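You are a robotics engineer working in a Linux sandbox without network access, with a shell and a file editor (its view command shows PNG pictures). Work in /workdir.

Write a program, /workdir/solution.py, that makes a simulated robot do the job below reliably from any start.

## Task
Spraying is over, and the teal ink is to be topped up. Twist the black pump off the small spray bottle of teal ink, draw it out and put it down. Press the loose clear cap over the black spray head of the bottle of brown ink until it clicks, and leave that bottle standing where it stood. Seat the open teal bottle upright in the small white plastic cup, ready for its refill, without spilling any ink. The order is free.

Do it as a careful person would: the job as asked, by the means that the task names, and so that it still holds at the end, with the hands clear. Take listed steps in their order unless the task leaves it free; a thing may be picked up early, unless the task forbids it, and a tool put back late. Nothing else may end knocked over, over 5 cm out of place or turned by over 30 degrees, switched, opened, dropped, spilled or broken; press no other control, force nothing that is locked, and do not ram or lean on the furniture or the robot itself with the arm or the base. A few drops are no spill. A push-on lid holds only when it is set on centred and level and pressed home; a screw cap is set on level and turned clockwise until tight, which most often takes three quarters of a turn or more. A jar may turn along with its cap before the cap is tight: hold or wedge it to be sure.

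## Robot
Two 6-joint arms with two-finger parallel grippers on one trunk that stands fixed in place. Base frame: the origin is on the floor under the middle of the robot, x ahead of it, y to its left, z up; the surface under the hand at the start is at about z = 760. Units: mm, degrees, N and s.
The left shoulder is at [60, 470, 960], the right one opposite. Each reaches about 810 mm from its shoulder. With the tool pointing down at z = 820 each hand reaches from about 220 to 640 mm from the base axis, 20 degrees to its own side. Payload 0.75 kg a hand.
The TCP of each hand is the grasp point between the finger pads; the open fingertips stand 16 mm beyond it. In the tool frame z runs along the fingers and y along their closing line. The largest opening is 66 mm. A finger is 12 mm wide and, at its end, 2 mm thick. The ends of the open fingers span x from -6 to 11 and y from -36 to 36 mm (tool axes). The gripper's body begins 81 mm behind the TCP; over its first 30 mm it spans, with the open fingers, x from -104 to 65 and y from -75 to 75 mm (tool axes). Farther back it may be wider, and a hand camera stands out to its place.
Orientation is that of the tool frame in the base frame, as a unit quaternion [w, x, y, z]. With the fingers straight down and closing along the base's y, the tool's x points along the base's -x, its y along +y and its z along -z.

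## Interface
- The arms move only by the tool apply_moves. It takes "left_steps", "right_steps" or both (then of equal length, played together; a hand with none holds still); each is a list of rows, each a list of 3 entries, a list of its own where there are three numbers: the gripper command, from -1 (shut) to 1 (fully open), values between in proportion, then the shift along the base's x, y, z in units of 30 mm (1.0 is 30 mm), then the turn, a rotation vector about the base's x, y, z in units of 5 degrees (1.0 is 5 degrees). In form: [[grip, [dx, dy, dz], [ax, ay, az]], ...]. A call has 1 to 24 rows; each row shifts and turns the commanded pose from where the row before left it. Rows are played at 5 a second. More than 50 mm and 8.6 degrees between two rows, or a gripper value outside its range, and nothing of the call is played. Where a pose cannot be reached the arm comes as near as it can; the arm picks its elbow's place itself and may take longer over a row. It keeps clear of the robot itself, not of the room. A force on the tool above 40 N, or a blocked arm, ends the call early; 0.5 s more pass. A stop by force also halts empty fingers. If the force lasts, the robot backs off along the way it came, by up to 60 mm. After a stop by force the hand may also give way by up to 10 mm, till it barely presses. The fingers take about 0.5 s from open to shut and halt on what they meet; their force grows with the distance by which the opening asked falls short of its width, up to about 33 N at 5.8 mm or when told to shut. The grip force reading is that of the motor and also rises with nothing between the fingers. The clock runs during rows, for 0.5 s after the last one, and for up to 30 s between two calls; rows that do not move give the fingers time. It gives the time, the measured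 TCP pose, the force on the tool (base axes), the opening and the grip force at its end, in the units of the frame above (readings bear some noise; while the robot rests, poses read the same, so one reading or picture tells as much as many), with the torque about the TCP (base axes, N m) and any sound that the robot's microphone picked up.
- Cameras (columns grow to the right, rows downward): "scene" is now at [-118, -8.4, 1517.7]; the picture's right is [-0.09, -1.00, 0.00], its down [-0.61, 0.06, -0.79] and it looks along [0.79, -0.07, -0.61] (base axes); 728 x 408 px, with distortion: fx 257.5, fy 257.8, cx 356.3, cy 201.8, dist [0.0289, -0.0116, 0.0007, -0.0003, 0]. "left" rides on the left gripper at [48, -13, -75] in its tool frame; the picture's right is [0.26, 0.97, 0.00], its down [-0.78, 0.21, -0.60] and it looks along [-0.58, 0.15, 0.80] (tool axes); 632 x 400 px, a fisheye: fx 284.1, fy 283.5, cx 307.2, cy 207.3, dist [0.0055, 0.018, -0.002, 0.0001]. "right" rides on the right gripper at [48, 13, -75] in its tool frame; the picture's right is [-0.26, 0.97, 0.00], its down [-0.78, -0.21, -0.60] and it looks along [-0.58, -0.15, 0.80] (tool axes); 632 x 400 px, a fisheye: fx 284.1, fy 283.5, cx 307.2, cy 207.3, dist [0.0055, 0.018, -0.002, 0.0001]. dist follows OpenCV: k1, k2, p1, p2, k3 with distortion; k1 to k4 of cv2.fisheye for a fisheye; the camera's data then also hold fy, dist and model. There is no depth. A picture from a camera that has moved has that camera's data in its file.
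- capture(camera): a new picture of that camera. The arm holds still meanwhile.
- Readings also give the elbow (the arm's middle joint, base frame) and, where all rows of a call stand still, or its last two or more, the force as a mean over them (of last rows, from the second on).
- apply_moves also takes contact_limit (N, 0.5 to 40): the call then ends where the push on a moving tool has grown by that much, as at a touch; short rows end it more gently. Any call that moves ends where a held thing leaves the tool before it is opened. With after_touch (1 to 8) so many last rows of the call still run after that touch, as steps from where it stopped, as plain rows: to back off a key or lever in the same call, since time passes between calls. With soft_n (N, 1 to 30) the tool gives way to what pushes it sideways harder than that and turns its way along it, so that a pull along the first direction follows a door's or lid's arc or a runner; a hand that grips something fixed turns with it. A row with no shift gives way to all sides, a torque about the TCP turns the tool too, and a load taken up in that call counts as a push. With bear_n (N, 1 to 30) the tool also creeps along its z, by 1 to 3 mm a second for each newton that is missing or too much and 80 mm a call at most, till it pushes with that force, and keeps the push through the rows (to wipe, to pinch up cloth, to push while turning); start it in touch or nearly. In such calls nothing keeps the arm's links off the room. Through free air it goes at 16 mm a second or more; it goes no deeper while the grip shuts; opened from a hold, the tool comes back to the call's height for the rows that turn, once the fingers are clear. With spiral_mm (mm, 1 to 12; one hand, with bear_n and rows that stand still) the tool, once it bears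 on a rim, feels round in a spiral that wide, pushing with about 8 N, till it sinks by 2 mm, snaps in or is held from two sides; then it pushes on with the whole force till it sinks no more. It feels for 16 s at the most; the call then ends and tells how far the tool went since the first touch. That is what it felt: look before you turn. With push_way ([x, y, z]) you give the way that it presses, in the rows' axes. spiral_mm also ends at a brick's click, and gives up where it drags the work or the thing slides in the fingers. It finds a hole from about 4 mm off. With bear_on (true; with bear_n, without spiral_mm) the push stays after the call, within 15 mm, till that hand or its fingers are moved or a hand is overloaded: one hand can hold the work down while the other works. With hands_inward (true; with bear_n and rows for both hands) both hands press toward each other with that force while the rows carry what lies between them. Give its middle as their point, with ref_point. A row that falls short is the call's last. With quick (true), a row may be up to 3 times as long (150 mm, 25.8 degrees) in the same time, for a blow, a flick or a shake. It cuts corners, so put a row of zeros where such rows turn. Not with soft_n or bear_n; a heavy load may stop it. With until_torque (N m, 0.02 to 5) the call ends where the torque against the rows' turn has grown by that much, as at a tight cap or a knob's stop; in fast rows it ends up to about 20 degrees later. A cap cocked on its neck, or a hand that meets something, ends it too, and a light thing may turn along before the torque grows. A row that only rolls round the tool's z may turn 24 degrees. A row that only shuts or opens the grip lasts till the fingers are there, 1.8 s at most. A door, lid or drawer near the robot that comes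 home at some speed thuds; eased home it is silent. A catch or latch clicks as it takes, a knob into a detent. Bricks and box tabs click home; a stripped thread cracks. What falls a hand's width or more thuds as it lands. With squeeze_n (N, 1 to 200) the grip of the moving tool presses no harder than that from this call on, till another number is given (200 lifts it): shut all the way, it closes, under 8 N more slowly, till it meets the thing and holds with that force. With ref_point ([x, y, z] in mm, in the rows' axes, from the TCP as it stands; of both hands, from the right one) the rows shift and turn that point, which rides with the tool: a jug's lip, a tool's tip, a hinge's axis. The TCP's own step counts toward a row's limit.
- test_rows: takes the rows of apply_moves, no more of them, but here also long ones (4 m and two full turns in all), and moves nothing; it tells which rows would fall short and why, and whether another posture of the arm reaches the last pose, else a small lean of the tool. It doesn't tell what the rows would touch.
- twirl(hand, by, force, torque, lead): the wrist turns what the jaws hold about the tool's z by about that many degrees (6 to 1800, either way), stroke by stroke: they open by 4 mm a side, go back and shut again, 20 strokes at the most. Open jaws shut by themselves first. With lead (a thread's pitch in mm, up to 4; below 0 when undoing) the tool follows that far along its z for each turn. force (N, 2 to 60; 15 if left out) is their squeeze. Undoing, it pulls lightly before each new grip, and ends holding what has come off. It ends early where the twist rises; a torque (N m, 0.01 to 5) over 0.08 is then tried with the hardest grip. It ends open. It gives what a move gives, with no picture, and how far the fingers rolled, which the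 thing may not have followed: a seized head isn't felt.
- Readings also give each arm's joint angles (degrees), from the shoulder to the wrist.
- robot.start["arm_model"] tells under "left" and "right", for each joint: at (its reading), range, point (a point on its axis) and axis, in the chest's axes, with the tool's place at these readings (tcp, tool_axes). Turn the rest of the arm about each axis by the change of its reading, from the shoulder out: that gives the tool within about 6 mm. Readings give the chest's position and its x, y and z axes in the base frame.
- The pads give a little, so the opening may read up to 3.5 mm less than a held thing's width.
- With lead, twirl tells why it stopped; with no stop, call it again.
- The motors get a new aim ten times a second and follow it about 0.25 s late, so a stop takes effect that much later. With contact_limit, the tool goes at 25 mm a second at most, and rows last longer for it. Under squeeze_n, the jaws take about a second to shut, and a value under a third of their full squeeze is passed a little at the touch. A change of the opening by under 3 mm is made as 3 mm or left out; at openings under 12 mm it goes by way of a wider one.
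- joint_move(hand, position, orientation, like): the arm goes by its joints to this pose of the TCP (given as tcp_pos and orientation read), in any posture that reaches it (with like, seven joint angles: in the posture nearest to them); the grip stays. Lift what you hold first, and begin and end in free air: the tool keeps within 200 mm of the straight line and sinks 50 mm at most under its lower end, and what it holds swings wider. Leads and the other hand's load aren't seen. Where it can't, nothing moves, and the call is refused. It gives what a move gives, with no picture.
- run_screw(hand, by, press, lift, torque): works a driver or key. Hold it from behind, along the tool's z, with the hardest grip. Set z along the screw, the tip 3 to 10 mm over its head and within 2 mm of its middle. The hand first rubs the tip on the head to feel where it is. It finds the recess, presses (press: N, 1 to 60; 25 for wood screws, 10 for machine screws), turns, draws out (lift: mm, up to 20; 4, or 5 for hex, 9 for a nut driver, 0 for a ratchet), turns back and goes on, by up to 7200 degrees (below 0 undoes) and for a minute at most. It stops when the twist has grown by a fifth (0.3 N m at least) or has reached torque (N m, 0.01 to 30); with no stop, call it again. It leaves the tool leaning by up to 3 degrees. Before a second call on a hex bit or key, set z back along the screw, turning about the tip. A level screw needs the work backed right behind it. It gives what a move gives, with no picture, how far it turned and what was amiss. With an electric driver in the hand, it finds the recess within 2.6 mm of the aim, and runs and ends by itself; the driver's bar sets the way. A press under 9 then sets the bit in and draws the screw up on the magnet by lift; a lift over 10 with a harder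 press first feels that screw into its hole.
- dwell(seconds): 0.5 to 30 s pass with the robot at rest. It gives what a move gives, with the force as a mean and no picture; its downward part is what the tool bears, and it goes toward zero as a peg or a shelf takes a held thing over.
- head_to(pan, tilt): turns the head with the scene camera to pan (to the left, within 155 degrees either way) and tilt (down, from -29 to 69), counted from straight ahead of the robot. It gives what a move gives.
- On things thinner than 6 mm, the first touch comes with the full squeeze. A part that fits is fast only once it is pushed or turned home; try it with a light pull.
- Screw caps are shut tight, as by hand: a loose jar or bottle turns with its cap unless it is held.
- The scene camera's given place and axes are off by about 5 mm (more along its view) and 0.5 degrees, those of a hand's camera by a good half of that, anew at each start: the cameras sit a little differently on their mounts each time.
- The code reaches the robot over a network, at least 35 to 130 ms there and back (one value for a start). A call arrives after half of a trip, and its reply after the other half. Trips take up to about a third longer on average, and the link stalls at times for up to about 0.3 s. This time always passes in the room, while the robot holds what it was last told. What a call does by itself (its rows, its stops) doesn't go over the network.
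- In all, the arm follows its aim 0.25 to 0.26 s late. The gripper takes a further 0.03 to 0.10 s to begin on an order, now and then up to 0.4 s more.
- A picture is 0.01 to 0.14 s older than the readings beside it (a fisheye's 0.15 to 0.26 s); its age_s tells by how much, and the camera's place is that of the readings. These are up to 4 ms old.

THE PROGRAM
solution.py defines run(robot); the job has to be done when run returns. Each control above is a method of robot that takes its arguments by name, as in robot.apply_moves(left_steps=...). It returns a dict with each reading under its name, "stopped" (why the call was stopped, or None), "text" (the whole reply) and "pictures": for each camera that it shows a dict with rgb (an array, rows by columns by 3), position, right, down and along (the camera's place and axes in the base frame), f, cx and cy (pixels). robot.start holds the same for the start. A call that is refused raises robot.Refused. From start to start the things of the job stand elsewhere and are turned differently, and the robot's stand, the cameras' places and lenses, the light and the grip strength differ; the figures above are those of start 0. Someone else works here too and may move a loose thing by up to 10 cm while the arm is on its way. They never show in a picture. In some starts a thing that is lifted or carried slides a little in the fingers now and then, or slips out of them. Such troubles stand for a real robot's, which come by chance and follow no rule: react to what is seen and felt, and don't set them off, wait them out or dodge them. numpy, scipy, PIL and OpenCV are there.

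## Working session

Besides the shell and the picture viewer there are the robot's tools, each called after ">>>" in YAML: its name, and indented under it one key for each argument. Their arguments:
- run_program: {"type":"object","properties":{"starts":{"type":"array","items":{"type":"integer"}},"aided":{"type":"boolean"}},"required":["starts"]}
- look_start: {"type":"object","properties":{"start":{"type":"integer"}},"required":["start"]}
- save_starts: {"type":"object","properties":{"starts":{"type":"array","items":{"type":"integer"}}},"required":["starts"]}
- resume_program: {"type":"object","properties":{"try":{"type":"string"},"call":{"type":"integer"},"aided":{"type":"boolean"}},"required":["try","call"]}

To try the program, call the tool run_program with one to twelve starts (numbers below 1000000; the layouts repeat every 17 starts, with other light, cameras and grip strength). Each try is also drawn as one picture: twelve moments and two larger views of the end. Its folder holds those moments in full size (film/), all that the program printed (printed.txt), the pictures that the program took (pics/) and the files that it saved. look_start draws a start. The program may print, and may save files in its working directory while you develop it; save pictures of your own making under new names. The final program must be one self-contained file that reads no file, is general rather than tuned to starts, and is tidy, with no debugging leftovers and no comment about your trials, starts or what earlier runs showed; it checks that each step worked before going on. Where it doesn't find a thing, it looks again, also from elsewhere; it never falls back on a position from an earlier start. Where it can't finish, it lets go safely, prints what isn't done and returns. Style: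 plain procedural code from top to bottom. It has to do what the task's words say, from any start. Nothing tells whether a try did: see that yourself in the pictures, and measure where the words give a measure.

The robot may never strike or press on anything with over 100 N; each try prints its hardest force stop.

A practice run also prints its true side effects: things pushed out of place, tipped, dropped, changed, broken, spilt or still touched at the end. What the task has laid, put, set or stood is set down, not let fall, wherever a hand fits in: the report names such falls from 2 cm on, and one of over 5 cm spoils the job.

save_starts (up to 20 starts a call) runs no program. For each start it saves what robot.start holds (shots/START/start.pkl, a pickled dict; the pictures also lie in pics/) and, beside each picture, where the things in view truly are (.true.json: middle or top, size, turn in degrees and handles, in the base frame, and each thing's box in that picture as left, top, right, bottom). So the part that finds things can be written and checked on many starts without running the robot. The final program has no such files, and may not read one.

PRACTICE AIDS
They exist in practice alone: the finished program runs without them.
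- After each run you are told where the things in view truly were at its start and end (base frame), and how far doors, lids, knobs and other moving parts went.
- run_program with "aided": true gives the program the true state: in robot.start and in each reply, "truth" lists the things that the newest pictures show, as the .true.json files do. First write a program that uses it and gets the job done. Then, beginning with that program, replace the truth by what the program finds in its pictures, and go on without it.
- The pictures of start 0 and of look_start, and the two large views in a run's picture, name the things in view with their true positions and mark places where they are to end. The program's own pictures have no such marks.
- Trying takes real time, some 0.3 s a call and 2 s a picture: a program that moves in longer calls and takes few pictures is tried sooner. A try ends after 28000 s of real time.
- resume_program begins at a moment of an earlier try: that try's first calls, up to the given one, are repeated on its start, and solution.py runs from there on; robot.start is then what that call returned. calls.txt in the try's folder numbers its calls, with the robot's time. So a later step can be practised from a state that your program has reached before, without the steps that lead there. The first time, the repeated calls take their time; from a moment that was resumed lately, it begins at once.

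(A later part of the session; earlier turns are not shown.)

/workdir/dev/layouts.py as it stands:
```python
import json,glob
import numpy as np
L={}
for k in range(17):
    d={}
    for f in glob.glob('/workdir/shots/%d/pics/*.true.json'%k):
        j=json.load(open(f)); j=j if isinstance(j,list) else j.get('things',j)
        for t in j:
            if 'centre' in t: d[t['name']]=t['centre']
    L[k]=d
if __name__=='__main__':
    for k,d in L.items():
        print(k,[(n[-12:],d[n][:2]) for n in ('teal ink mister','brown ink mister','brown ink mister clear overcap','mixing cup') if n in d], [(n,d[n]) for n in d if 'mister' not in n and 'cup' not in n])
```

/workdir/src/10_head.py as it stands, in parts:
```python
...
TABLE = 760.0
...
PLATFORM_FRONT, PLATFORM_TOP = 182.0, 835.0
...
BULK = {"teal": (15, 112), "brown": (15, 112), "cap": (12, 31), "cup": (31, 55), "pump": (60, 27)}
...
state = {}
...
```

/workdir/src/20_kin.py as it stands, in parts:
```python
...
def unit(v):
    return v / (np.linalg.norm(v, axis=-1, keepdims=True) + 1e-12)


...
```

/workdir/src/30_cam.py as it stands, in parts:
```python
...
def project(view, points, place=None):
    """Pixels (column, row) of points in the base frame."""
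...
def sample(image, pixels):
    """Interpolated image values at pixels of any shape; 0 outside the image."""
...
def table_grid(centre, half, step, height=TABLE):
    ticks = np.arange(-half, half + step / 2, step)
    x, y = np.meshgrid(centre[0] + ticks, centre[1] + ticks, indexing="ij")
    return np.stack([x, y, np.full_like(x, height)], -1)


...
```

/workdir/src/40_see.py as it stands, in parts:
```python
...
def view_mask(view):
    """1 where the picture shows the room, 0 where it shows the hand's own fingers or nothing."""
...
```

```bash
cd /workdir; cat src/50_plan.py src/55_moves.py src/60_take.py
```

```text
# ---------------------------------------------------------------- postures

def finger_outline(width, side):
    """Points on one finger in the tool frame, with the fingers this far apart."""
    return np.array([(x, side * (width / 2 + thickness), 16 - back) for back in range(0, 97, 16)
                     for x in (-6 - 0.12 * back, 9 + 0.1 * back) for thickness in (0, 2.5 + 0.4 * back)])


def hand_outline(width):
    """Points on the whole gripper in its tool frame."""
    points = list(finger_outline(width, -1)) + list(finger_outline(width, 1))
    points += itertools.product((-22, 22), (-75, -50, -25, 0, 25, 50, 75), (-81, -111))
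    points += itertools.product((-111, -87, -63, -40), (-22, 0, 22), (-95, -134))
    points += itertools.product((44, 65), (-30, 0, 30), (-68, -100))
    points += itertools.product((-35, 35), (-35, 35), (-150, -200))
    return np.array(points, float)


def clearance(points, skip=()):
    """Least distance of these points from the platform and the standing things."""
    gaps = [np.maximum(points[:, 0] - PLATFORM_FRONT, points[:, 2] - PLATFORM_TOP)]
    for name, foot in state["things"].items():
        if name not in skip:
            radius, height = BULK[name]
            gaps.append(np.maximum(np.linalg.norm((points - foot)[:, :2], axis=1) - radius,
                                   points[:, 2] - foot[2] - height))
    return np.min(gaps)


def posture(hand, position, axes):
    """Motor angles for a pose and their cost, which grows near full stretch and a straight wrist."""
    wrist = position - WRIST_TO_TCP * axes[:, 2]
    stretch = np.linalg.norm(wrist - SHOULDER[hand])
    if not 170 < stretch < 592:
        return None, np.inf
    q = np.array([-SIDE[hand] * bearing(hand, wrist), 15, 90, 0, 70, 0])
    for _ in range(12):
        now, now_axes, jacobian = forward(hand, q + state["offset"][hand])
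        arm = jacobian[:3, :3] + np.cross(WRIST_TO_TCP * now_axes[:, 2], jacobian[3:, :3].T).T
        q[:3] += np.clip(np.degrees(np.linalg.solve(arm, wrist - now + WRIST_TO_TCP * now_axes[:, 2])), -20, 20)
    q[3:] = -state["offset"][hand][3:] + [0, 90, 0]
    _, bent_axes, jacobian = forward(hand, q + state["offset"][hand])
    forearm, down = jacobian[3:, 3], bent_axes[:, 2]
    q[3] += np.degrees(np.arctan2(np.cross(forearm, down) @ axes[:, 2], down @ axes[:, 2]))
    q[4] += angle_between(jacobian[:3, 4] * -1, axes[:, 2]) - 90
    _, now_axes, jacobian = forward(hand, q + state["offset"][hand])
    q[5] += turn_between(now_axes, axes) @ jacobian[3:, 5]
    q = inverse(hand, position, axes, q)
    limits = state["model"][hand]["range"]
    if q is None or np.any(q < limits[:, 0] + 6) or np.any(q > limits[:, 1] - 6):
        return None, np.inf
    return q, max(0, stretch - 535, 260 - stretch) ** 2 / 120 + max(0, 22 - q[4]) ** 2 / 6 + max(0, abs(q[3]) - 60) / 4


def approach_cost(hand, position, axes, width, skip, rise):
    """Cost of coming straight down on a point with these tool axes."""
    points = position + hand_outline(width) @ axes.T
    gap = clearance(points, skip)
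    if gap < 4 or points[:, 2].min() < TABLE + 1:
        return np.inf
    ways = (np.zeros(3), rise * UP, -60 * axes[:, 2])
    return max(0, 25 - gap) ** 2 / 8 + max(posture(hand, position + way, axes)[1] for way in ways)


def plan(hand, stops, width, skip, tilts):
    """The cheapest (cost, tilt, swing) that serves all stops, each given as (position, rise above it)."""
    best = (1e3, 0, 0)
    for tilt in tilts:
        for swing in (0, 20, -20, 40, -40, 60, -60, 90, -90):
            cost = 0.6 * abs(tilt) + abs(swing) / 15
            for position, rise in stops:
                if cost < best[0]:
                    axes = tool_axes(bearing(hand, position) + swing, tilt)
                    cost += approach_cost(hand, position, axes, width, skip, rise)
            best = min(best, (cost, tilt, swing))
    return best


# ---------------------------------------------------------------- moving among the things

def high_point(hand, position, axes):
    """A pose that the arm can take well above this one, drawn in toward the shoulder if need be."""
    inward = unit((SHOULDER[hand] - position) * [1, 1, 0])
    options = []
    for way in range(0, 200, 20):
        point = np.r_[(position + way * inward)[:2], max(position[2], TABLE + 195)]
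        q, cost = posture(hand, point, axes)
        options.append((cost + way / 8, way, point, q))
    cost, _, point, q = min(options)
    if q is None:
        raise Failure("the %s hand cannot get above %s" % (hand, np.round(position)))
    return point, q


def rise(hand):
    position, axes = pose(hand)
    if position[2] < TABLE + 190:
        point = high_point(hand, position, axes)[0]
        if position[2] < TABLE + 130 and np.linalg.norm((point - position)[:2]) > 10:
            move(hand, np.r_[position[:2], TABLE + 140], axes, step=30)
        move(hand, point, axes, step=30)


def reach_over(hand, position, axes):
    """Bring the hand over the things and down to a pose."""
    rise(hand)
    point, q = high_point(hand, position, axes)
    travel(hand, q)
    if position[2] < TABLE + 130 and np.linalg.norm((point - position)[:2]) > 10:
        move(hand, np.r_[position[:2], TABLE + 140], axes, step=30)
    move(hand, position, axes, step=30)


# ---------------------------------------------------------------- taking and putting

def heading(hand, point, swing):
    """The level direction in which a hand faces at a point."""
    yaw = np.radians(bearing(hand, point) + swing)
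    return np.array([np.cos(yaw), np.sin(yaw), 0.0])


def stance(hand, point, grip):
    """Tool axes at a point for a grip, which is a tilt and a swing."""
    return tool_axes(bearing(hand, point) + grip[1], grip[0])


def locate(hand, name):
    """Measure a standing thing from where the hand is. Returns the view."""
    last = state["things"][name]
    view = look(hand)
    foot, _, score = fit_shape([view], SHAPES[name], last)
    DEBUG("locate", name, foot, foot - last, round(score, 2)); TT(name)
    if score > 0.6:
        state["things"][name] = foot
        return view
    raise Failure("the %s is not where it was" % name)


def hover_point(grasp, axes):
    point = grasp - (60 + angle_between(axes[:, 2], -UP)) * axes[:, 2]
    return np.r_[point[:2], max(point[2], TABLE + 140)]


def clamp(hand, name, foot, width, squeeze):
    """Shut the fingers on a thing of this width and note how it lies in them."""
    reached = set_grip(hand, 0, squeeze)
    show(hand)
    if abs(reached - width) > 4:
        raise Failure("the %s hand has shut to %.0f mm, not on the %s" % (hand, reached, name))
    position, axes = pose(hand)
    state["held"][hand] = {"name": name, "foot": axes.T @ (foot - position) * [1, 0, 1], "axis": axes.T @ UP * [1, 0, 1], "sunk": 0.0}
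    state["things"].pop(name, None)


def take(hand, name, height, grip, width, squeeze):
    """Grasp a standing thing from above, with the TCP this high on it."""
    axes = stance(hand, state["things"][name], grip)
    set_grip(hand, GRASP_OPENING)
    if np.linalg.norm(state["things"][name] + height * UP - pose(hand)[0]) > 25:
        reach_over(hand, hover_point(state["things"][name] + height * UP, axes), axes)
    locate(hand, name)
    move(hand, state["things"][name] + height * UP, axes, step=10, within=1.0)
    locate(hand, name)
    if np.linalg.norm(state["things"][name] + height * UP - pose(hand)[0]) > 1.5:
        move(hand, state["things"][name] + height * UP, axes, within=0.8)
    clamp(hand, name, state["things"][name], width, squeeze)


def held_place(hand):
    """Foot and axis of what a hand holds."""
    position, axes = pose(hand)
    return position + axes @ state["held"][hand]["foot"], unit(axes @ state["held"][hand]["axis"])


def holding_pose(hand, foot, facing, axis=UP):
    """The tool's pose that gives the held thing this foot and axis, with the hand facing this way."""
    held = state["held"][hand]
    own = unit(held["axis"])
    side = unit(np.cross(axis, facing))
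    axes = np.column_stack([np.cross(side, axis), side, axis]) @ np.array([np.cross([0, 1, 0], own), [0, 1, 0], own])
    return foot - axes @ held["foot"], axes


def facing(hand):
    return unit(np.cross(pose(hand)[1][:, 1], UP))


def carry(hand, foot, way=None, axis=UP, step=15.0, within=None):
    move(hand, *holding_pose(hand, foot, facing(hand) if way is None else way, axis), step, within)


def look_at_held(hand, view=None):
    """Measure how the held thing has slid or turned between the fingers. Returns how far it has sunk."""
    held, view = state["held"][hand], view or look(hand)
    shape = SHAPES.get("held " + held["name"], SHAPES[held["name"]])
    if held["name"] == "cap":
        view = {key: view[key] for key in ("picture", "rgb", "place")} | {"mask": np.ones_like(view["grey"])}
    position, axes = pose(hand)
    foot, axis = held_place(hand)
    across = np.cross(axes[:, 1], axis)
    slides = np.array(list(itertools.product(np.arange(-30, 4, 0.5), (-1.2, -0.6, 0, 0.6, 1.2))))
    feet = foot + slides @ [axis, across]
    start = feet[np.argmax(edge_score(view, shape, feet, axis, 1.5)[0] - 0.006 * np.abs(slides[:, 0]))]
    pivot = np.radians(1.0) * np.r_[np.cross(axes[:, 1], start - position), across]
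    found, found_axis, score = fit_shape([view], shape, start, axis, [1.5 * axis, 0.7 * across], [pivot])
    DEBUG("held", held["name"], "slid %.1f across %.1f turned %.1f" % ((found - foot) @ axis, (found - foot) @ across, angle_between(axis, found_axis)), round(score, 2), found, opening(hand)); TT(held["name"])
    if score > 0.45:
        held.update(foot=axes.T @ (found - position), axis=axes.T @ found_axis, sunk=held["sunk"] + (foot - found) @ axis)
    return held["sunk"]


def let_go(hand, width):
    relax(hand)
    set_grip(hand, width)
    state["held"].pop(hand, None)


def withdraw(hand, top):
    """Go straight up till the fingertips are above this height."""
    position, axes = pose(hand)
    move(hand, np.r_[position[:2], max(position[2], top + 24)], axes, step=10)


def put_down(hand, foot, width):
    """Stand the held thing on what is under it at this place, and open to a width."""
    way = facing(hand)
    if np.linalg.norm(held_place(hand)[0] - foot) > 10:
        carry(hand, foot + 8 * UP, way, step=10, within=1.0)
    follow(hand, line(hand, *holding_pose(hand, foot - 2.5 * UP, way), 3), force=1.5)
    show(hand)
    let_go(hand, width)


def pick_up(hand, name, height, grip, width, squeeze):
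    """Take a standing thing and lift it a little; if it slips, set it down and take it afresh."""
    for _ in range(4):
        take(hand, name, height, grip, width, squeeze)
        foot = held_place(hand)[0]
        carry(hand, foot + 12 * UP, step=6)
        if look_at_held(hand) < 7:
            return
        put_down(hand, foot, GRASP_OPENING)
        state["things"][name] = foot
    raise Failure("the %s keeps slipping" % name)
```

```bash
cd /workdir; cat src/70_job.py; cat dev/lib.py dev/tap.py dev/r.py build.sh
```

```text
# ---------------------------------------------------------------- the cap

def side_view(hand, name, swing):
    """A close picture of a standing thing from well aside of the way the hand will face."""
    foot = state["things"][name]
    options = []
    for tilt, aside in itertools.product((25, 35, 45), (70, -70, 50, -50, 35, -35)):
        axes = stance(hand, foot, (tilt, swing + aside))
        point = foot + BULK[name][1] * UP - 62 * axes[:, 2]
        options.append((approach_cost(hand, point, axes, FULL_OPENING, (), 30) - abs(aside) / 2, len(options), point, axes))
    reach_over(hand, *min(options)[2:])
    return locate(hand, name)


def set_cap_on():
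    things, hand = state["things"], "left"
    cost, *grip = plan(hand, [(things["cap"] + CAP_GRASP * UP, 120), (things["brown"] + (SEAT_TOP + CAP_GRASP) * UP, 30)],
                       GRASP_OPENING, ("cap", "brown"), range(0, 51, 5))
    DEBUG("plan", cost, grip)
    aside = side_view(hand, "brown", grip[1])
    pick_up(hand, "cap", CAP_GRASP, grip, 23, 25)
    carry(hand, held_place(hand)[0] + 125 * UP)
    look_at_held(hand)
    way = heading(hand, things["brown"], grip[1])
    for height, within in ((125, None), (112, 0.8)):
        carry(hand, things["brown"] + height * UP, way, within=within)
        view = locate(hand, "brown")
        things["brown"] = fit_shape([view, aside], SHAPES["brown"], things["brown"], shifts=2 * np.eye(3))[0]
        DEBUG("both", things["brown"])
        look_at_held(hand, view)
    carry(hand, things["brown"] + 110 * UP, way, within=0.8)
    carry(hand, things["brown"] + 95 * UP, way, step=5); look(hand); TT("cap")
    seat, leaning = things["brown"] + SEAT_TOP * UP, unit(UP - np.tan(np.radians(5)) * way)
    carry(hand, seat + 4 * UP - 1.0 * way, way, leaning, step=4, within=0.7)
    view = look(hand); look_at_held(hand, view)
    for ahead, deep in ((-1.0, 0.5), (-0.2, 1.5), (0.6, 2.5), (1.4, 3.5)):
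        follow(hand, line(hand, *holding_pose(hand, seat + ahead * way - deep * UP, way, leaning), 1.5), force=3)
        look(hand); DEBUG("sweep", held_place(hand)[0] - seat); TT("cap", "brown")
        if held_place(hand)[0][2] < seat[2] - 3.5:
            break
    let_go(hand, 36)
    withdraw(hand, things["brown"][2] + 119)
    return hand


def press_cap(hand):
    top = state["things"]["brown"] + 115 * UP
    axes = pose(hand)[1]
    tip = axes @ (FINGERTIP * [1, 0, 1])
    set_grip(hand, 0, 10)
    move(hand, top + 7 * UP - tip, axes, step=5, within=1.0)
    follow(hand, line(hand, top - tip, axes, 3), force=2)
    state["heard"] = ""
    for force in (8, 13, 18, 23, 28, 32):
        q = inverse(hand, np.r_[(top - tip)[:2], pose(hand)[0][2]], axes, angles(hand))
        follow(hand, [q, q], force); show(hand)
        if "snap" in state["heard"]:
            break
    relax(hand)
    withdraw(hand, top[2] + 10)
    set_grip(hand, FULL_OPENING)
    look(hand); TT("cap", "brown")
    if "snap" not in state["heard"]:
        raise Failure("the cap has not clicked")


# ---------------------------------------------------------------- the teal bottle

def upright_cost(foot):
    """Cost of the left hand taking the teal bottle by its collar with the fingers straight down."""
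    return plan("left", [(foot + COLLAR_GRASP * UP, 60)], GRASP_OPENING, ("teal",), [0])


def bring_near():
    foot = state["things"]["teal"]
    options = []
    for spot in free_spots(55):
        if upright_cost(spot)[0] < 8:
            for hand in HANDS:
                cost, *grip = plan(hand, [(foot + COLLAR_GRASP * UP, 30), (spot + COLLAR_GRASP * UP, 30)], GRASP_OPENING, ("teal",), range(0, 51, 10))
                options.append((cost + np.linalg.norm(spot - foot) / 20, len(options), hand, grip, spot))
    cost, _, hand, grip, spot = min(options)
    DEBUG("relay", cost, hand, grip, spot)
    clear_away(OTHER[hand])
    pick_up(hand, "teal", COLLAR_GRASP, grip, 27, 20)
    carry(hand, held_place(hand)[0] + 13 * UP)
    carry(hand, spot + 25 * UP, heading(hand, spot, grip[1]))
    look_at_held(hand)
    put_down(hand, spot, GRASP_OPENING)
    state["things"]["teal"] = spot
    withdraw(hand, TABLE + 112)
    locate(hand, "teal")


def clear_away(hand):
    rise(hand)
    park(hand)


def free_spots(room):
    if state["things"]["brown"][1] < 200:
        return [np.array([state["things"]["brown"][0] - 130, y, TABLE]) for y in range(-40, 200, 20) if clearance(np.array([[state["things"]["brown"][0] - 130, y, TABLE + 80]])) > room]


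def meeting():
    """Where the two hands can hold the bottle together: its foot, and the right hand's axes."""
    options = []
    for x, y, z, swing in itertools.product((300, 340, 380), (60, 100, 140), (910, 940, 1000), (25,)):
        foot = np.array([x, y, z], float)
        axes = tool_axes(bearing("right", foot) + swing, 90, 180)
        cost = sum(posture("left", foot + (COLLAR_GRASP + rise) * UP, stance("left", foot, (0, 0)))[1] for rise in (0, DRAW))
        for back in (0, 70):
            point = foot + BODY_GRASP * UP - back * axes[:, 2]
            cost += posture("right", point, axes)[1] + max(0, 30 - clearance(point + hand_outline(FULL_OPENING) @ axes.T)) ** 2 / 8
        options.append((cost, len(options), foot, axes))
    DEBUG("meeting", min(options)[:3])
    return min(options)[2:]


def hold_between():
    clear_away("right")
    cost, *grip = upright_cost(state["things"]["teal"])
    pick_up("left", "teal", COLLAR_GRASP, grip, 27, 20)
    foot, axes = meeting()
    carry("left", held_place("left")[0] + 125 * UP)
    carry("left", foot, heading("left", foot, 0), within=1.5)
    look_at_held("left")
    foot, axis = held_place("left")
    set_grip("right", FULL_OPENING)
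    travel("right", posture("right", foot + (BODY_GRASP + 60) * UP - 110 * axes[:, 2], axes)[0])
    views = []
    for back, spread in ((70, 5), (35, 2), (0, 1)):
        move("right", foot + BODY_GRASP * axis - back * axes[:, 2], axes, step=12, within=2.0 if back else 0.8)
        views.append(look("right"))
        old = foot
        foot, axis, score = fit_shape(views[-2:], SHAPES["body"], foot, axis, spread * np.eye(3), [np.radians(1.5) * np.r_[-30 * axes[:, 1], axes[:, 1]]])
        DEBUG("right sees", foot, foot - old, axis, score)
        axes = turn(np.degrees(np.cross(axes[:, 0], axis) @ axes[:, 2]) * axes[:, 2]) @ axes
    clamp("right", "teal", foot, 28, 25)
    look("left"); TT("teal", "pump")
    checkpoint("both")


def roll(hand, goal, pull=None):
    """Turn the last joint alone; with a pull, the hand draws upward with that force meanwhile."""
    q = angles(hand)
    back, ahead = friction(hand, q)
    command = q + (back + ahead) / 2
    if pull is not None:
        command[1] = q[1] + back[1]
        command += forward(hand, q)[2][2] / 1000 * pull / STIFFNESS
    play(hand, [np.r_[command[:5], angle] for angle in np.linspace(q[5], goal, int(abs(goal - q[5]) / 8) + 3)[1:]])


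def twist_off():
    for stroke in range(4):
        set_grip("left", 36)
        roll("left", -120)
        set_grip("left", 0, 25)
        start = pose("left")[0] - pose("right")[0]
        for goal in (-100, -60, 0, 60, 120):
            roll("left", goal, 2)
            DEBUG("rolled", goal, angles("left")[5], pose("left")[0] - pose("right")[0] - start, TRUTH[NAMES["pump"]]["centre"], TRUTH[NAMES["pump"]]["yaw"], TRUTH[NAMES["teal"]]["centre"], TRUTH[NAMES["teal"]]["yaw"], state["reply"]["left_torque"], state["reply"]["right_torque"])
            show("left"); show("right")
        roll("left", 120, 6)
        DEBUG("pull", pose("left")[0] - pose("right")[0] - start)
        if (pose("left")[0] - pose("right")[0] - start)[2] > 8:
            break
        relax("left")
    look("right")
    position, axes = pose("left")
    for rise in (20, 50, 80):
        move("left", position + rise * UP, axes, step=6)
        look("right"); look("left"); TT("teal", "pump")
    checkpoint("drawn")


def run(robot):
    begin(robot)
    centre, mat = work_centre()
    views = survey(centre)
    calibrate(views, (centre + mat) / 2)
    for name in ("brown", "teal", "cup", "cap"):
        state["things"][name] = search(name, views[1:], centre, 420)
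    checkpoint("found")
    press_cap(set_cap_on())
    checkpoint("capped")
    if upright_cost(state["things"]["teal"])[0] > 12:
        bring_near()
    hold_between()
    twist_off()
NAMES={'teal':'teal ink mister','brown':'brown ink mister','cap':'brown ink mister clear overcap','cup':'mixing cup','pump':'teal ink mister pump collar'}
def TT(*names):
    DEBUG2('   truth',[(n,t['centre'],t.get('tilt'),t.get('yaw')) for n in names for t in [TRUTH.get(NAMES.get(n,n))] if t])
def show(hand):
    r=state['reply']; DEBUG2(hand,'pose',pose(hand)[0],'F',r[hand+'_contact_force'],'T',r[hand+'_torque'],'w',opening(hand),'gf',r[hand+'_grip_force'],'e',angles(hand)-state['command'][hand])
def checkpoint(tag):
    S={k:v for k,v in state.items() if k not in ('robot','views')}
    S['calls']=state.get('calls',0)+len(_LOG)-1
    _pickle.dump(S,open('ck_%s.pkl'%tag,'wb')); DEBUG('CHECKPOINT',tag,'call',S['calls'])
def restore(robot,run,tag,calls=None):
    state.clear(); state.update(_pickle.load(open('/workdir/runs/%s/ck_%s.pkl'%(run,tag),'rb'))); state['robot']=robot
    if calls: state['calls']=calls


# ---- development wrapper
import pickle as _pickle, time as _time
_LOG = []
TRUTH = {}
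TIPW = 2.0
def DEBUG(*a):
    np.set_printoptions(precision=2, suppress=True, linewidth=200)
    DEBUG2(*a)
    print("[%.0f #%d]" % (state["reply"].get("clock", 0), len(_LOG)), *a)
def DEBUG2(*a):
    _FINE.append('[%.0f #%d] ' % (state['reply'].get('clock', 0), len(_LOG)) + ' '.join(map(str, a)))
_FINE = []
def _note(o):
    for t in o.get('truth') or []:
        if 'size' in t and 'centre' in t: TRUTH[t['name']] = t
class _Tap:
    def __init__(s, robot):
        s.r = robot; s.start = robot.start; s.Refused = robot.Refused
        _LOG.append(('start', {}, robot.start)); _note(robot.start)
    def __getattr__(s, n):
        f = getattr(s.r, n)
        def g(**k):
            o = f(**k); _LOG.append((n, k, o)); _note(o)
            if n != 'capture':
                extra = [l for l in o['text'].split('\n') if l and not l.startswith(('left_', 'right_', 'chest', 'head pan', 'clock', 'left joints', 'right joints'))]
                if extra: DEBUG('  TEXT', n, extra)
            return o
        return g
_run = run
def run(robot):
    try:
        _run(_Tap(robot))
    finally:
        _pickle.dump(_LOG, open('log.pkl', 'wb'))
        _pickle.dump({k: state.get(k) for k in ('offset', 'camera_fix', 'mount', 'things', 'model')}, open('state.pkl', 'wb'))
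        open('fine.txt', 'w').write('\n'.join(_FINE))
        print('cpu', _time.process_time())
def run(robot):
    restore(robot,'019_start0','both',210)
    twist_off()
#!/bin/bash
cat src/*.py "$@" dev/tap.py > solution.py && python3 -m py_compile solution.py
```

```bash
cd /workdir; cat dev/bare.py dev/off.py dev/last.py dev/fit1.py dev/calls.py; ls runs; ls runs/021_start0; cat runs/021_start0/printed.txt | tail -40
```

```text
from off import *
import cv2,time
from ov import NAMES
ims=[]
for run in sys.argv[1:]:
    G=load(); st=G['state']; L,views,truth=restore(G,'/workdir/runs/'+run)
    st['things']={n:np.array(truth[NAMES[n]]['centre'][:2]+[760.]) for n in ('teal','brown','cap','cup')}
    c=(st['things']['teal']+st['things']['brown'])/2+[0,60,0]
    vs=[v for v in views if v['camera']!='scene'][:20]
    t=time.time(); o=G['map_table'](vs,c); print(time.time()-t); grid,d=st['table']
    col=np.nanmedian([np.where((G['sample'](G['view_mask'](v),G['project'](v,grid))>.99)[...,None],G['sample'](v['rgb'],G['project'](v,grid)),np.nan) for v in vs],0)
    col=np.nan_to_num(col); a=col.copy(); a[d==0]=a[d==0]*.6+[100,0,0]; a[d>60]=a[d>60]*.6+[0,100,0]
    ims.append(np.vstack([cv2.resize(x[::-1,::-1].astype(np.uint8),None,fx=1.4,fy=1.4) for x in (a,np.repeat(o[...,None]*255,3,2))]))
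cv2.imwrite('/workdir/pics/sheet.png',np.hstack(ims)[...,::-1])
# offline access to the sources
import sys, pickle, glob, numpy as np
np.set_printoptions(precision=2, suppress=True, linewidth=200)
def load(*extra):
    G={'DEBUG':print,'DEBUG2':print,'TIPW':2.0}
    for f in sorted(glob.glob('/workdir/src/*.py'))+list(extra): exec(compile(open(f).read(),f,'exec'),G)
    return G
class Fake:
    def __init__(s,start): s.start=start
def restore(G,run):
    L=pickle.load(open(run+'/log.pkl','rb')); S=pickle.load(open(run+'/state.pkl','rb'))
    st=G['state']
    try: G['begin'](Fake(L[0][2]))
    except KeyError: pass
    for k in ('offset','camera_fix','mount','model','things'):
        if k in S: st[k]=S[k]
    views=[]; truth={}
    for i,(n,k,o) in enumerate(L):
        if 'left_tcp_pos' in o: st['reply']=o
        for t in o.get('truth') or []:
            if 'centre' in t: truth[t['name']]=t
        if n=='capture':
            c=k['camera']; p=o['pictures'][c]
            v={'camera':c,'picture':p,'rgb':np.asarray(p['rgb']).astype(np.float32),'i':i,'truth':dict(truth),'reply':st['reply']}
            v['grey']=v['rgb'].mean(2)
            if c!='scene': v['q'],v['opening']=G['angles'](c),G['opening'](c)
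            v['place']=G['camera_place'](v,st['offset'],st['camera_fix']); views.append(v)
    return L,views,truth
import sys,glob,cv2,numpy as np
run=sys.argv[1]; sel=sys.argv[2:]
fs=sorted(glob.glob('/workdir/runs/%s/pics/*.png'%run))
idx=[int(s) for s in sel]
ims=[cv2.resize(cv2.imread(fs[i]),(632,400)) for i in idx]
for im,i in zip(ims,idx): cv2.putText(im,fs[i].split('/')[-1],(5,20),0,.6,(0,255,255),1)
ims=[(255*(im/255)**.75).astype(np.uint8) for im in ims]
c=min(3,len(ims)); ims+=[ims[0]*0]*(-len(ims)%c)
cv2.imwrite('/workdir/pics/sheet.png',np.vstack([np.hstack(ims[i:i+c]) for i in range(0,len(ims),c)]))
from off import *
import cv2,time,re
from ov import NAMES
G=load(); st=G['state']
def draw(v,shape,foot,axis=np.array([0,0,1.]),sc=3,half=90,mask=True):
    P=G['edge_points'](shape,foot[None],axis[None],v['place'][0])[0][0]; U=G['project'](v,P)
    rgb=255*(v['rgb']/255)**0.75
    if mask: rgb=rgb+(1-G['view_mask'](v))[...,None]*[0,0,50]
    im=cv2.resize(np.clip(rgb,0,255).astype(np.uint8),None,fx=sc,fy=sc,interpolation=cv2.INTER_CUBIC)
    for u in U: cv2.circle(im,tuple(np.round((u+.5)*sc-.5).astype(int).tolist()),1,(255,0,0),-1)
    c=np.round((U.max(0)+U.min(0))/2*sc).astype(int); h=int(half*sc)
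    im=np.pad(im,((h,h),(h,h),(0,0))); c=np.clip(c,0,np.array(im.shape[1::-1])-2*h)
    return im[c[1]:c[1]+2*h,c[0]:c[0]+2*h].copy()
def save(ims,c):
    ims=ims+[ims[0]*0]*(-len(ims)%c)
    cv2.imwrite('/workdir/pics/sheet.png',np.vstack([np.hstack(ims[i:i+c]) for i in range(0,len(ims),c)])[...,::-1])
if __name__=='__main__':
  for run in sys.argv[1:]:
    L,views,truth=restore(G,'/workdir/runs/'+run); ims=[]
    for l in open('/workdir/runs/'+run+'/printed.txt'):
        m=re.match(r'\[\d+ #(\d+)\] view (\w+) (\w+) (\S+) (\S+)',l)
        if not m: continue
        v=min(views,key=lambda v:abs(v['i']+1-int(m[1]))); n=m[3]; f=np.array(truth[NAMES[n]]['centre'][:2]+[760.]); t=time.time()
        a,_,s=G['fit_shape']([v],G['SHAPES'][n],f)
        b,_,s3=G['fit_shape']([v],G['SHAPES'][n],a,shifts=np.eye(3)*2.5)
        print(m[1],m[2],n,m[4],m[5],(a-f)[:2],'%.2f'%s,'|',b-f,'%.2f'%s3,np.round(v['q']),'%.2fs'%(time.time()-t))
        ims.append(draw(v,G['SHAPES'][n],b,sc=1.7,half=90))
    save(ims,6)
from off import *
G=load(); run='/workdir/runs/'+sys.argv[1]; L,views,truth=restore(G,run); st=G['state']; h=sys.argv[2]
for i in range(int(sys.argv[3]),int(sys.argv[4])):
    n,k,o=L[i]
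    if 'left_tcp_pos' not in o: print(i,n); continue
    st['reply']=o
    tr=[(t['name'][-12:],t['centre'],t.get('tilt')) for t in o.get('truth') or [] if t['name'] in sys.argv[5:]]
    print(i,n,len(k.get(h+'_steps',[])),o['clock'],G['pose'](h)[0],'w',o[h+'_grip_width'],o[h+'_grip_force'],'F',o[h+'_contact_force'],tr,list(o['pictures']))
002_start0
003_start0
003_start8
004_start2
005_start0
005_start3
005_start5
005_start6
006_start2
007_start0
007_start3
008_start0
008_start9
009_start0
010_start0
011_start0
012_start0
013_start0
014_start0
015_start0
016_start0
017_start0
018_start0
019_start0
020_start0
021_start0
calls.txt
ck_drawn.pkl
film
film.png
fine.txt
log.pkl
pics
printed.txt
solution.py
state.pkl
[259 #5] rolled -100 -101.09999935532699 [ 0.03 -0.08  0.23] [305.0, 139.0, 988.0] -39.0 [306.0, 139.0, 978.0] -56.0 [-0.19, 0.03, -0.22] [-0.2, -0.06, 0.05]
[261 #6] rolled -60 -60.29999576674141 [-0.33  0.24  0.73] [306.0, 139.0, 989.0] 2.0 [306.0, 139.0, 979.0] -56.0 [0.12, 0.25, -0.07] [-0.08, -0.06, -0.02]
[263 #7] rolled 0 -0.39999953724673704 [-1.02  0.07  1.38] [306.0, 139.0, 990.0] 62.0 [306.0, 139.0, 979.0] -56.0 [-0.39, -0.28, -0.05] [-0.1, -0.04, -0.04]
[265 #8] rolled 60 59.499999338921675 [-1.35 -0.32  1.66] [305.0, 140.0, 990.0] 122.0 [306.0, 140.0, 979.0] -55.0 [0.07, 0.29, -0.05] [0.36, 0.03, 0.16]
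[268 #9] rolled 120 119.7000046530132 [-1.09 -1.1   2.36] [305.0, 140.0, 991.0] -178.0 [305.0, 140.0, 980.0] -55.0 [-0.21, -0.08, -0.06] [0.17, -0.02, 0.04]
[269 #10] pull [-1.08 -1.06  2.33]
[281 #16] rolled -100 -100.50000412009697 [ 0.43 -0.99  0.72] [305.0, 140.0, 991.0] -159.0 [305.0, 140.0, 979.0] -55.0 [0.18, -0.03, -0.08] [-0.23, -0.03, 0.01]
[283 #17] rolled -60 -60.499987003794594 [ 1.22 -1.43  1.04] [304.0, 140.0, 991.0] -119.0 [304.0, 140.0, 979.0] -55.0 [-0.29, -0.28, -0.04] [-0.39, -0.05, -0.11]
[286 #18] rolled 0 -0.19999879601138887 [ 2.98 -1.53  1.66] [303.0, 140.0, 992.0] -59.0 [303.0, 141.0, 980.0] -55.0 [-0.26, -0.28, 0.01] [-0.35, 0.03, -0.1]
[288 #19] rolled 60 59.900001969399874 [3.62 0.3  4.95] [303.0, 140.0, 995.0] 2.0 [304.0, 140.0, 979.0] -55.0 [0.13, 0.18, -0.06] [0.15, -0.04, 0.01]
[290 #20] rolled 120 119.59998987362701 [1.76 1.37 8.39] [305.0, 138.0, 998.0] 61.0 [305.0, 140.0, 979.0] -55.0 [0.18, 0.07, -0.01] [0.14, -0.03, 0.13]
[291 #21] pull [ 1.    2.14 14.29]
[308 #41] CHECKPOINT drawn call 250
cpu 0.757008252
```

```bash
cd /workdir; python3 dev/layouts.py; ls shots | head -30; cat shots/0/pics/*scene*.true.json | head -120
```

```text
0 [('l ink mister', [420.0, -150.0]), ('n ink mister', [420.0, 0.0]), ('lear overcap', [330.0, 100.0]), ('mixing cup', [433.0, 231.0])] [('felt wax dauber', [550.0, -380.0, 793.0])]
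1 [('l ink mister', [470.0, -100.0]), ('n ink mister', [470.0, 50.0]), ('lear overcap', [380.0, 150.0]), ('mixing cup', [487.0, 138.0])] []
2 [('l ink mister', [420.0, -150.0]), ('n ink mister', [420.0, 0.0]), ('lear overcap', [330.0, 100.0]), ('mixing cup', [418.0, 222.0])] [('filigree diamond ornament', [651.0, 153.0, 763.0]), ('felt wax dauber', [550.0, -380.0, 793.0]), ('keyhole ornament', [668.0, 185.0, 763.0])]
3 [('l ink mister', [520.0, -150.0]), ('n ink mister', [520.0, 0.0]), ('lear overcap', [430.0, 100.0]), ('mixing cup', [473.0, 182.0])] [('felt wax dauber', [650.0, -380.0, 793.0])]
4 [('l ink mister', [470.0, -100.0]), ('n ink mister', [470.0, 50.0]), ('lear overcap', [380.0, 150.0]), ('mixing cup', [494.0, 150.0])] [('felt wax dauber', [600.0, -330.0, 793.0])]
5 [('l ink mister', [474.0, 262.0]), ('n ink mister', [368.0, 368.0]), ('lear overcap', [233.0, 375.0]), ('mixing cup', [330.0, 431.0])] []
6 [('l ink mister', [686.0, 474.0]), ('n ink mister', [580.0, 580.0]), ('lear overcap', [445.0, 587.0]), ('mixing cup', [387.0, 762.0])] []
7 [('l ink mister', [420.0, -150.0]), ('n ink mister', [420.0, 0.0]), ('lear overcap', [330.0, 100.0]), ('mixing cup', [398.0, 204.0])] [('felt wax dauber', [550.0, -380.0, 793.0]), ('filigree diamond ornament', [651.0, 153.0, 763.0]), ('keyhole ornament', [668.0, 185.0, 763.0])]
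8 [('l ink mister', [420.0, -150.0]), ('n ink mister', [420.0, 0.0]), ('lear overcap', [330.0, 100.0]), ('mixing cup', [399.0, 216.0])] []
9 [('l ink mister', [470.0, -150.0]), ('n ink mister', [470.0, 0.0]), ('lear overcap', [380.0, 100.0]), ('mixing cup', [449.0, 177.0])] [('paper violet', [665.0, 428.0, 789.0]), ('filigree diamond ornament', [701.0, 153.0, 763.0]), ('keyhole ornament', [718.0, 185.0, 763.0]), ('acanthus leaf ornament', [732.0, 222.0, 764.0]), ('paint-stained paper sheet', [734.0, 180.0, 762.0])]
10 [('l ink mister', [470.0, -100.0]), ('n ink mister', [470.0, 50.0]), ('lear overcap', [380.0, 150.0]), ('mixing cup', [456.0, 158.0])] [('felt wax dauber', [600.0, -330.0, 793.0])]
11 [('l ink mister', [470.0, -100.0]), ('n ink mister', [470.0, 50.0]), ('lear overcap', [380.0, 150.0]), ('mixing cup', [461.0, 112.0])] [('felt wax dauber', [600.0, -330.0, 793.0])]
12 [('l ink mister', [420.0, -150.0]), ('n ink mister', [420.0, 0.0]), ('lear overcap', [330.0, 100.0]), ('mixing cup', [417.0, 58.0])] [('felt wax dauber', [550.0, -380.0, 793.0]), ('filigree diamond ornament', [651.0, 153.0, 763.0]), ('keyhole ornament', [668.0, 185.0, 763.0]), ('paint-stained paper sheet', [684.0, 180.0, 762.0])]
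13 [('l ink mister', [420.0, -100.0]), ('n ink mister', [420.0, 50.0]), ('lear overcap', [330.0, 150.0]), ('mixing cup', [404.0, 138.0])] [('filigree diamond ornament', [651.0, 203.0, 763.0]), ('paper violet', [558.0, 492.0, 789.0]), ('keyhole ornament', [668.0, 235.0, 763.0]), ('acanthus leaf ornament', [682.0, 272.0, 764.0]), ('paint-stained paper sheet', [684.0, 230.0, 762.0])]
14 [('l ink mister', [470.0, -100.0]), ('n ink mister', [470.0, 50.0]), ('lear overcap', [380.0, 150.0]), ('mixing cup', [483.0, 129.0])] []
15 [('l ink mister', [470.0, -150.0]), ('n ink mister', [470.0, 0.0]), ('lear overcap', [380.0, 100.0]), ('mixing cup', [398.0, 206.0])] []
16 [('l ink mister', [470.0, -100.0]), ('n ink mister', [470.0, 50.0]), ('lear overcap', [380.0, 150.0]), ('mixing cup', [485.0, 217.0])] [('felt wax dauber', [600.0, -330.0, 793.0])]
0
1
10
11
12
13
14
15
16
2
3
4
5
6
7
8
9
{"time_s": 0.0, "things": [{"name": "teal ink mister", "centre": [420.0, -150.0, 797.0], "size": [30.0, 30.0, 74.0], "yaw": -90.0, "tilt": 0, "foot_top_z": [760.0, 834.0], "box": [378, 272, 388, 287]}, {"name": "brown ink mister pump collar", "centre": [420.0, 0.0, 806.0], "size": [27.0, 27.0, 83.0], "yaw": -90.0, "tilt": 0, "foot_top_z": [765.0, 848.0], "box": [333, 269, 342, 282]}, {"name": "mixing cup", "top": [433.0, 231.0, 764.0], "size": [32.0, 32.0], "yaw": 154.0}, {"name": "teal ink mister spray head", "centre": [420.0, -150.0, 859.0], "moves": "slides", "axis": [0.0, 0.0, -1.0], "now": -0.0, "shut_open": [0.0, 5.0]}, {"name": "teal ink mister clear overcap", "centre": [420.0, -150.0, 856.0], "size": [26.0, 24.0, 31.0], "yaw": -90.0, "tilt": 0, "foot_top_z": [841.0, 872.0], "box": [380, 259, 388, 271]}, {"name": "teal ink mister pump collar", "centre": [420.0, -150.0, 806.0], "size": [27.0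, 27.0, 83.0], "yaw": -90.0, "tilt": 0, "foot_top_z": [765.0, 848.0], "box": [379, 267, 388, 279]}, {"name": "brown ink mister spray head", "centre": [420.0, 0.0, 859.0], "moves": "slides", "axis": [0.0, 0.0, -1.0], "now": -0.0, "shut_open": [0.0, 5.0], "box": [335, 266, 340, 272]}, {"name": "brown ink mister clear overcap", "centre": [330.0, 100.0, 775.0], "size": [26.0, 24.0, 31.0], "yaw": -90.0, "tilt": 0, "foot_top_z": [760.0, 791.0], "box": [302, 307, 311, 319]}, {"name": "brown ink mister", "centre": [420.0, 0.0, 797.0], "size": [30.0, 30.0, 74.0], "yaw": -90.0, "tilt": 0, "foot_top_z": [760.0, 834.0], "box": [333, 275, 343, 291]}, {"name": "mixing cup", "centre": [433.0, 231.0, 788.0], "size": [62.0, 60.0, 55.0], "yaw": 154.0, "tilt": 0, "foot_top_z": [760.0, 815.0], "box": [256, 272, 277, 296]}, {"name": "felt wax dauber", "centre": [550.0, -380.0, 793.0], "size": [31.0, 31.0, 67.0], "yaw": -90.0, "tilt": 0, "foot_top_z": [760.0, 827.0], "box": [431, 237, 441, 253]}]}
```

View /workdir/runs/021_start0/film.png

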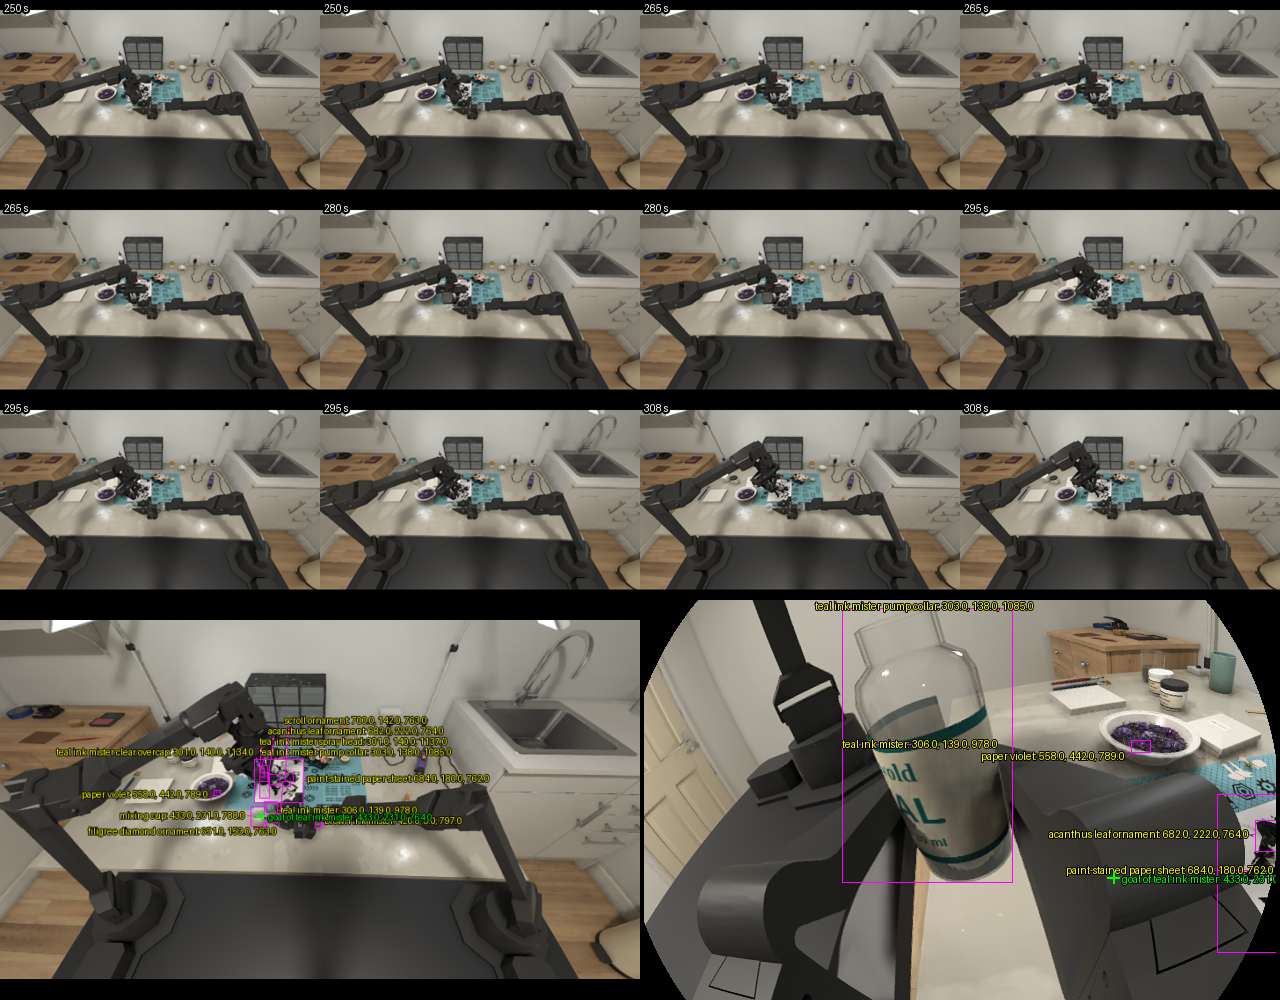

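```bash
cd /workdir; cat > src/45_bare.py <<'EOF'
def hidden(view, points, name):
    """Which points of the table a standing thing hides from a view."""
    (radius, height), foot, eye = BULK[name], state["things"][name], view["place"][0]
    ray = (points - eye)[..., :2]
    part = np.clip(ray @ (foot - eye)[:2] / (ray ** 2).sum(-1), 1 - height / (eye[2] - TABLE), 1)
    return np.linalg.norm(eye[:2] + part[..., None] * ray - foot[:2], axis=-1) < radius + 8


def map_table(views, centre):
    """For a grid on the table, the distance to the nearest edge, print or thing that is not of the job."""
    step = 3.0
    grid = table_grid(centre, 480, step)
    nearest = np.min([np.linalg.norm(grid - foot, axis=-1) - BULK[name][0] for name, foot in state["things"].items()], 0)
    odd, seen = np.zeros(nearest.shape), np.zeros(nearest.shape)
    for view in views:
        pixels = project(view, grid)
        shown = (sample(view_mask(view), pixels) > 0.99) & (unit(grid - view["place"][0])[..., 2] < -0.4)
        shown &= ~np.any([hidden(view, grid, name) for name in state["things"]], 0)
        if (shown & (nearest < 70)).sum() < 300:
            continue
        colour = np.log(sample(cv2.GaussianBlur(view["rgb"], (0, 0), 1.2), pixels) + 15)
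        slope = np.linalg.norm(np.gradient(colour.mean(2)), axis=0)
        colour -= np.median(colour[shown & (nearest < 70)], 0)
        odd += shown & ((np.ptp(colour, axis=2) > 0.13) | (np.abs(colour.mean(2)) > 0.5) | (slope > 0.03))
        seen += shown
    taken = ((seen < 2) | (odd >= 0.5 * seen)) & (nearest > 25) | (grid[..., 0] < PLATFORM_FRONT)
    labels = cv2.connectedComponents(taken.astype(np.uint8))[1]
    taken &= np.bincount(labels.ravel())[labels] * step ** 2 > 250
    labels = cv2.connectedComponents((~taken).astype(np.uint8), connectivity=4)[1]
    bare = np.pad(labels == np.bincount(labels[nearest < 25]).argmax(), 1)
    state["table"] = grid, step * cv2.distanceTransform(bare.astype(np.uint8), cv2.DIST_L2, 5)[1:-1, 1:-1]
    return odd / (seen + 1e-6)
EOF
cd dev; python3 bare.py 005_start0 005_start3 005_start5 005_start6
```

```text
1.0352449417114258
0.938256025314331
0.879955530166626
0.8864316940307617/workdir/dev/bare.py:11: RuntimeWarning: All-NaN slice encountered
  col=np.nanmedian([np.where((G['sample'](G['view_mask'](v),G['project'](v,grid))>.99)[...,None],G['sample'](v['rgb'],G['project'](v,grid)),np.nan) for v in vs],0)
```

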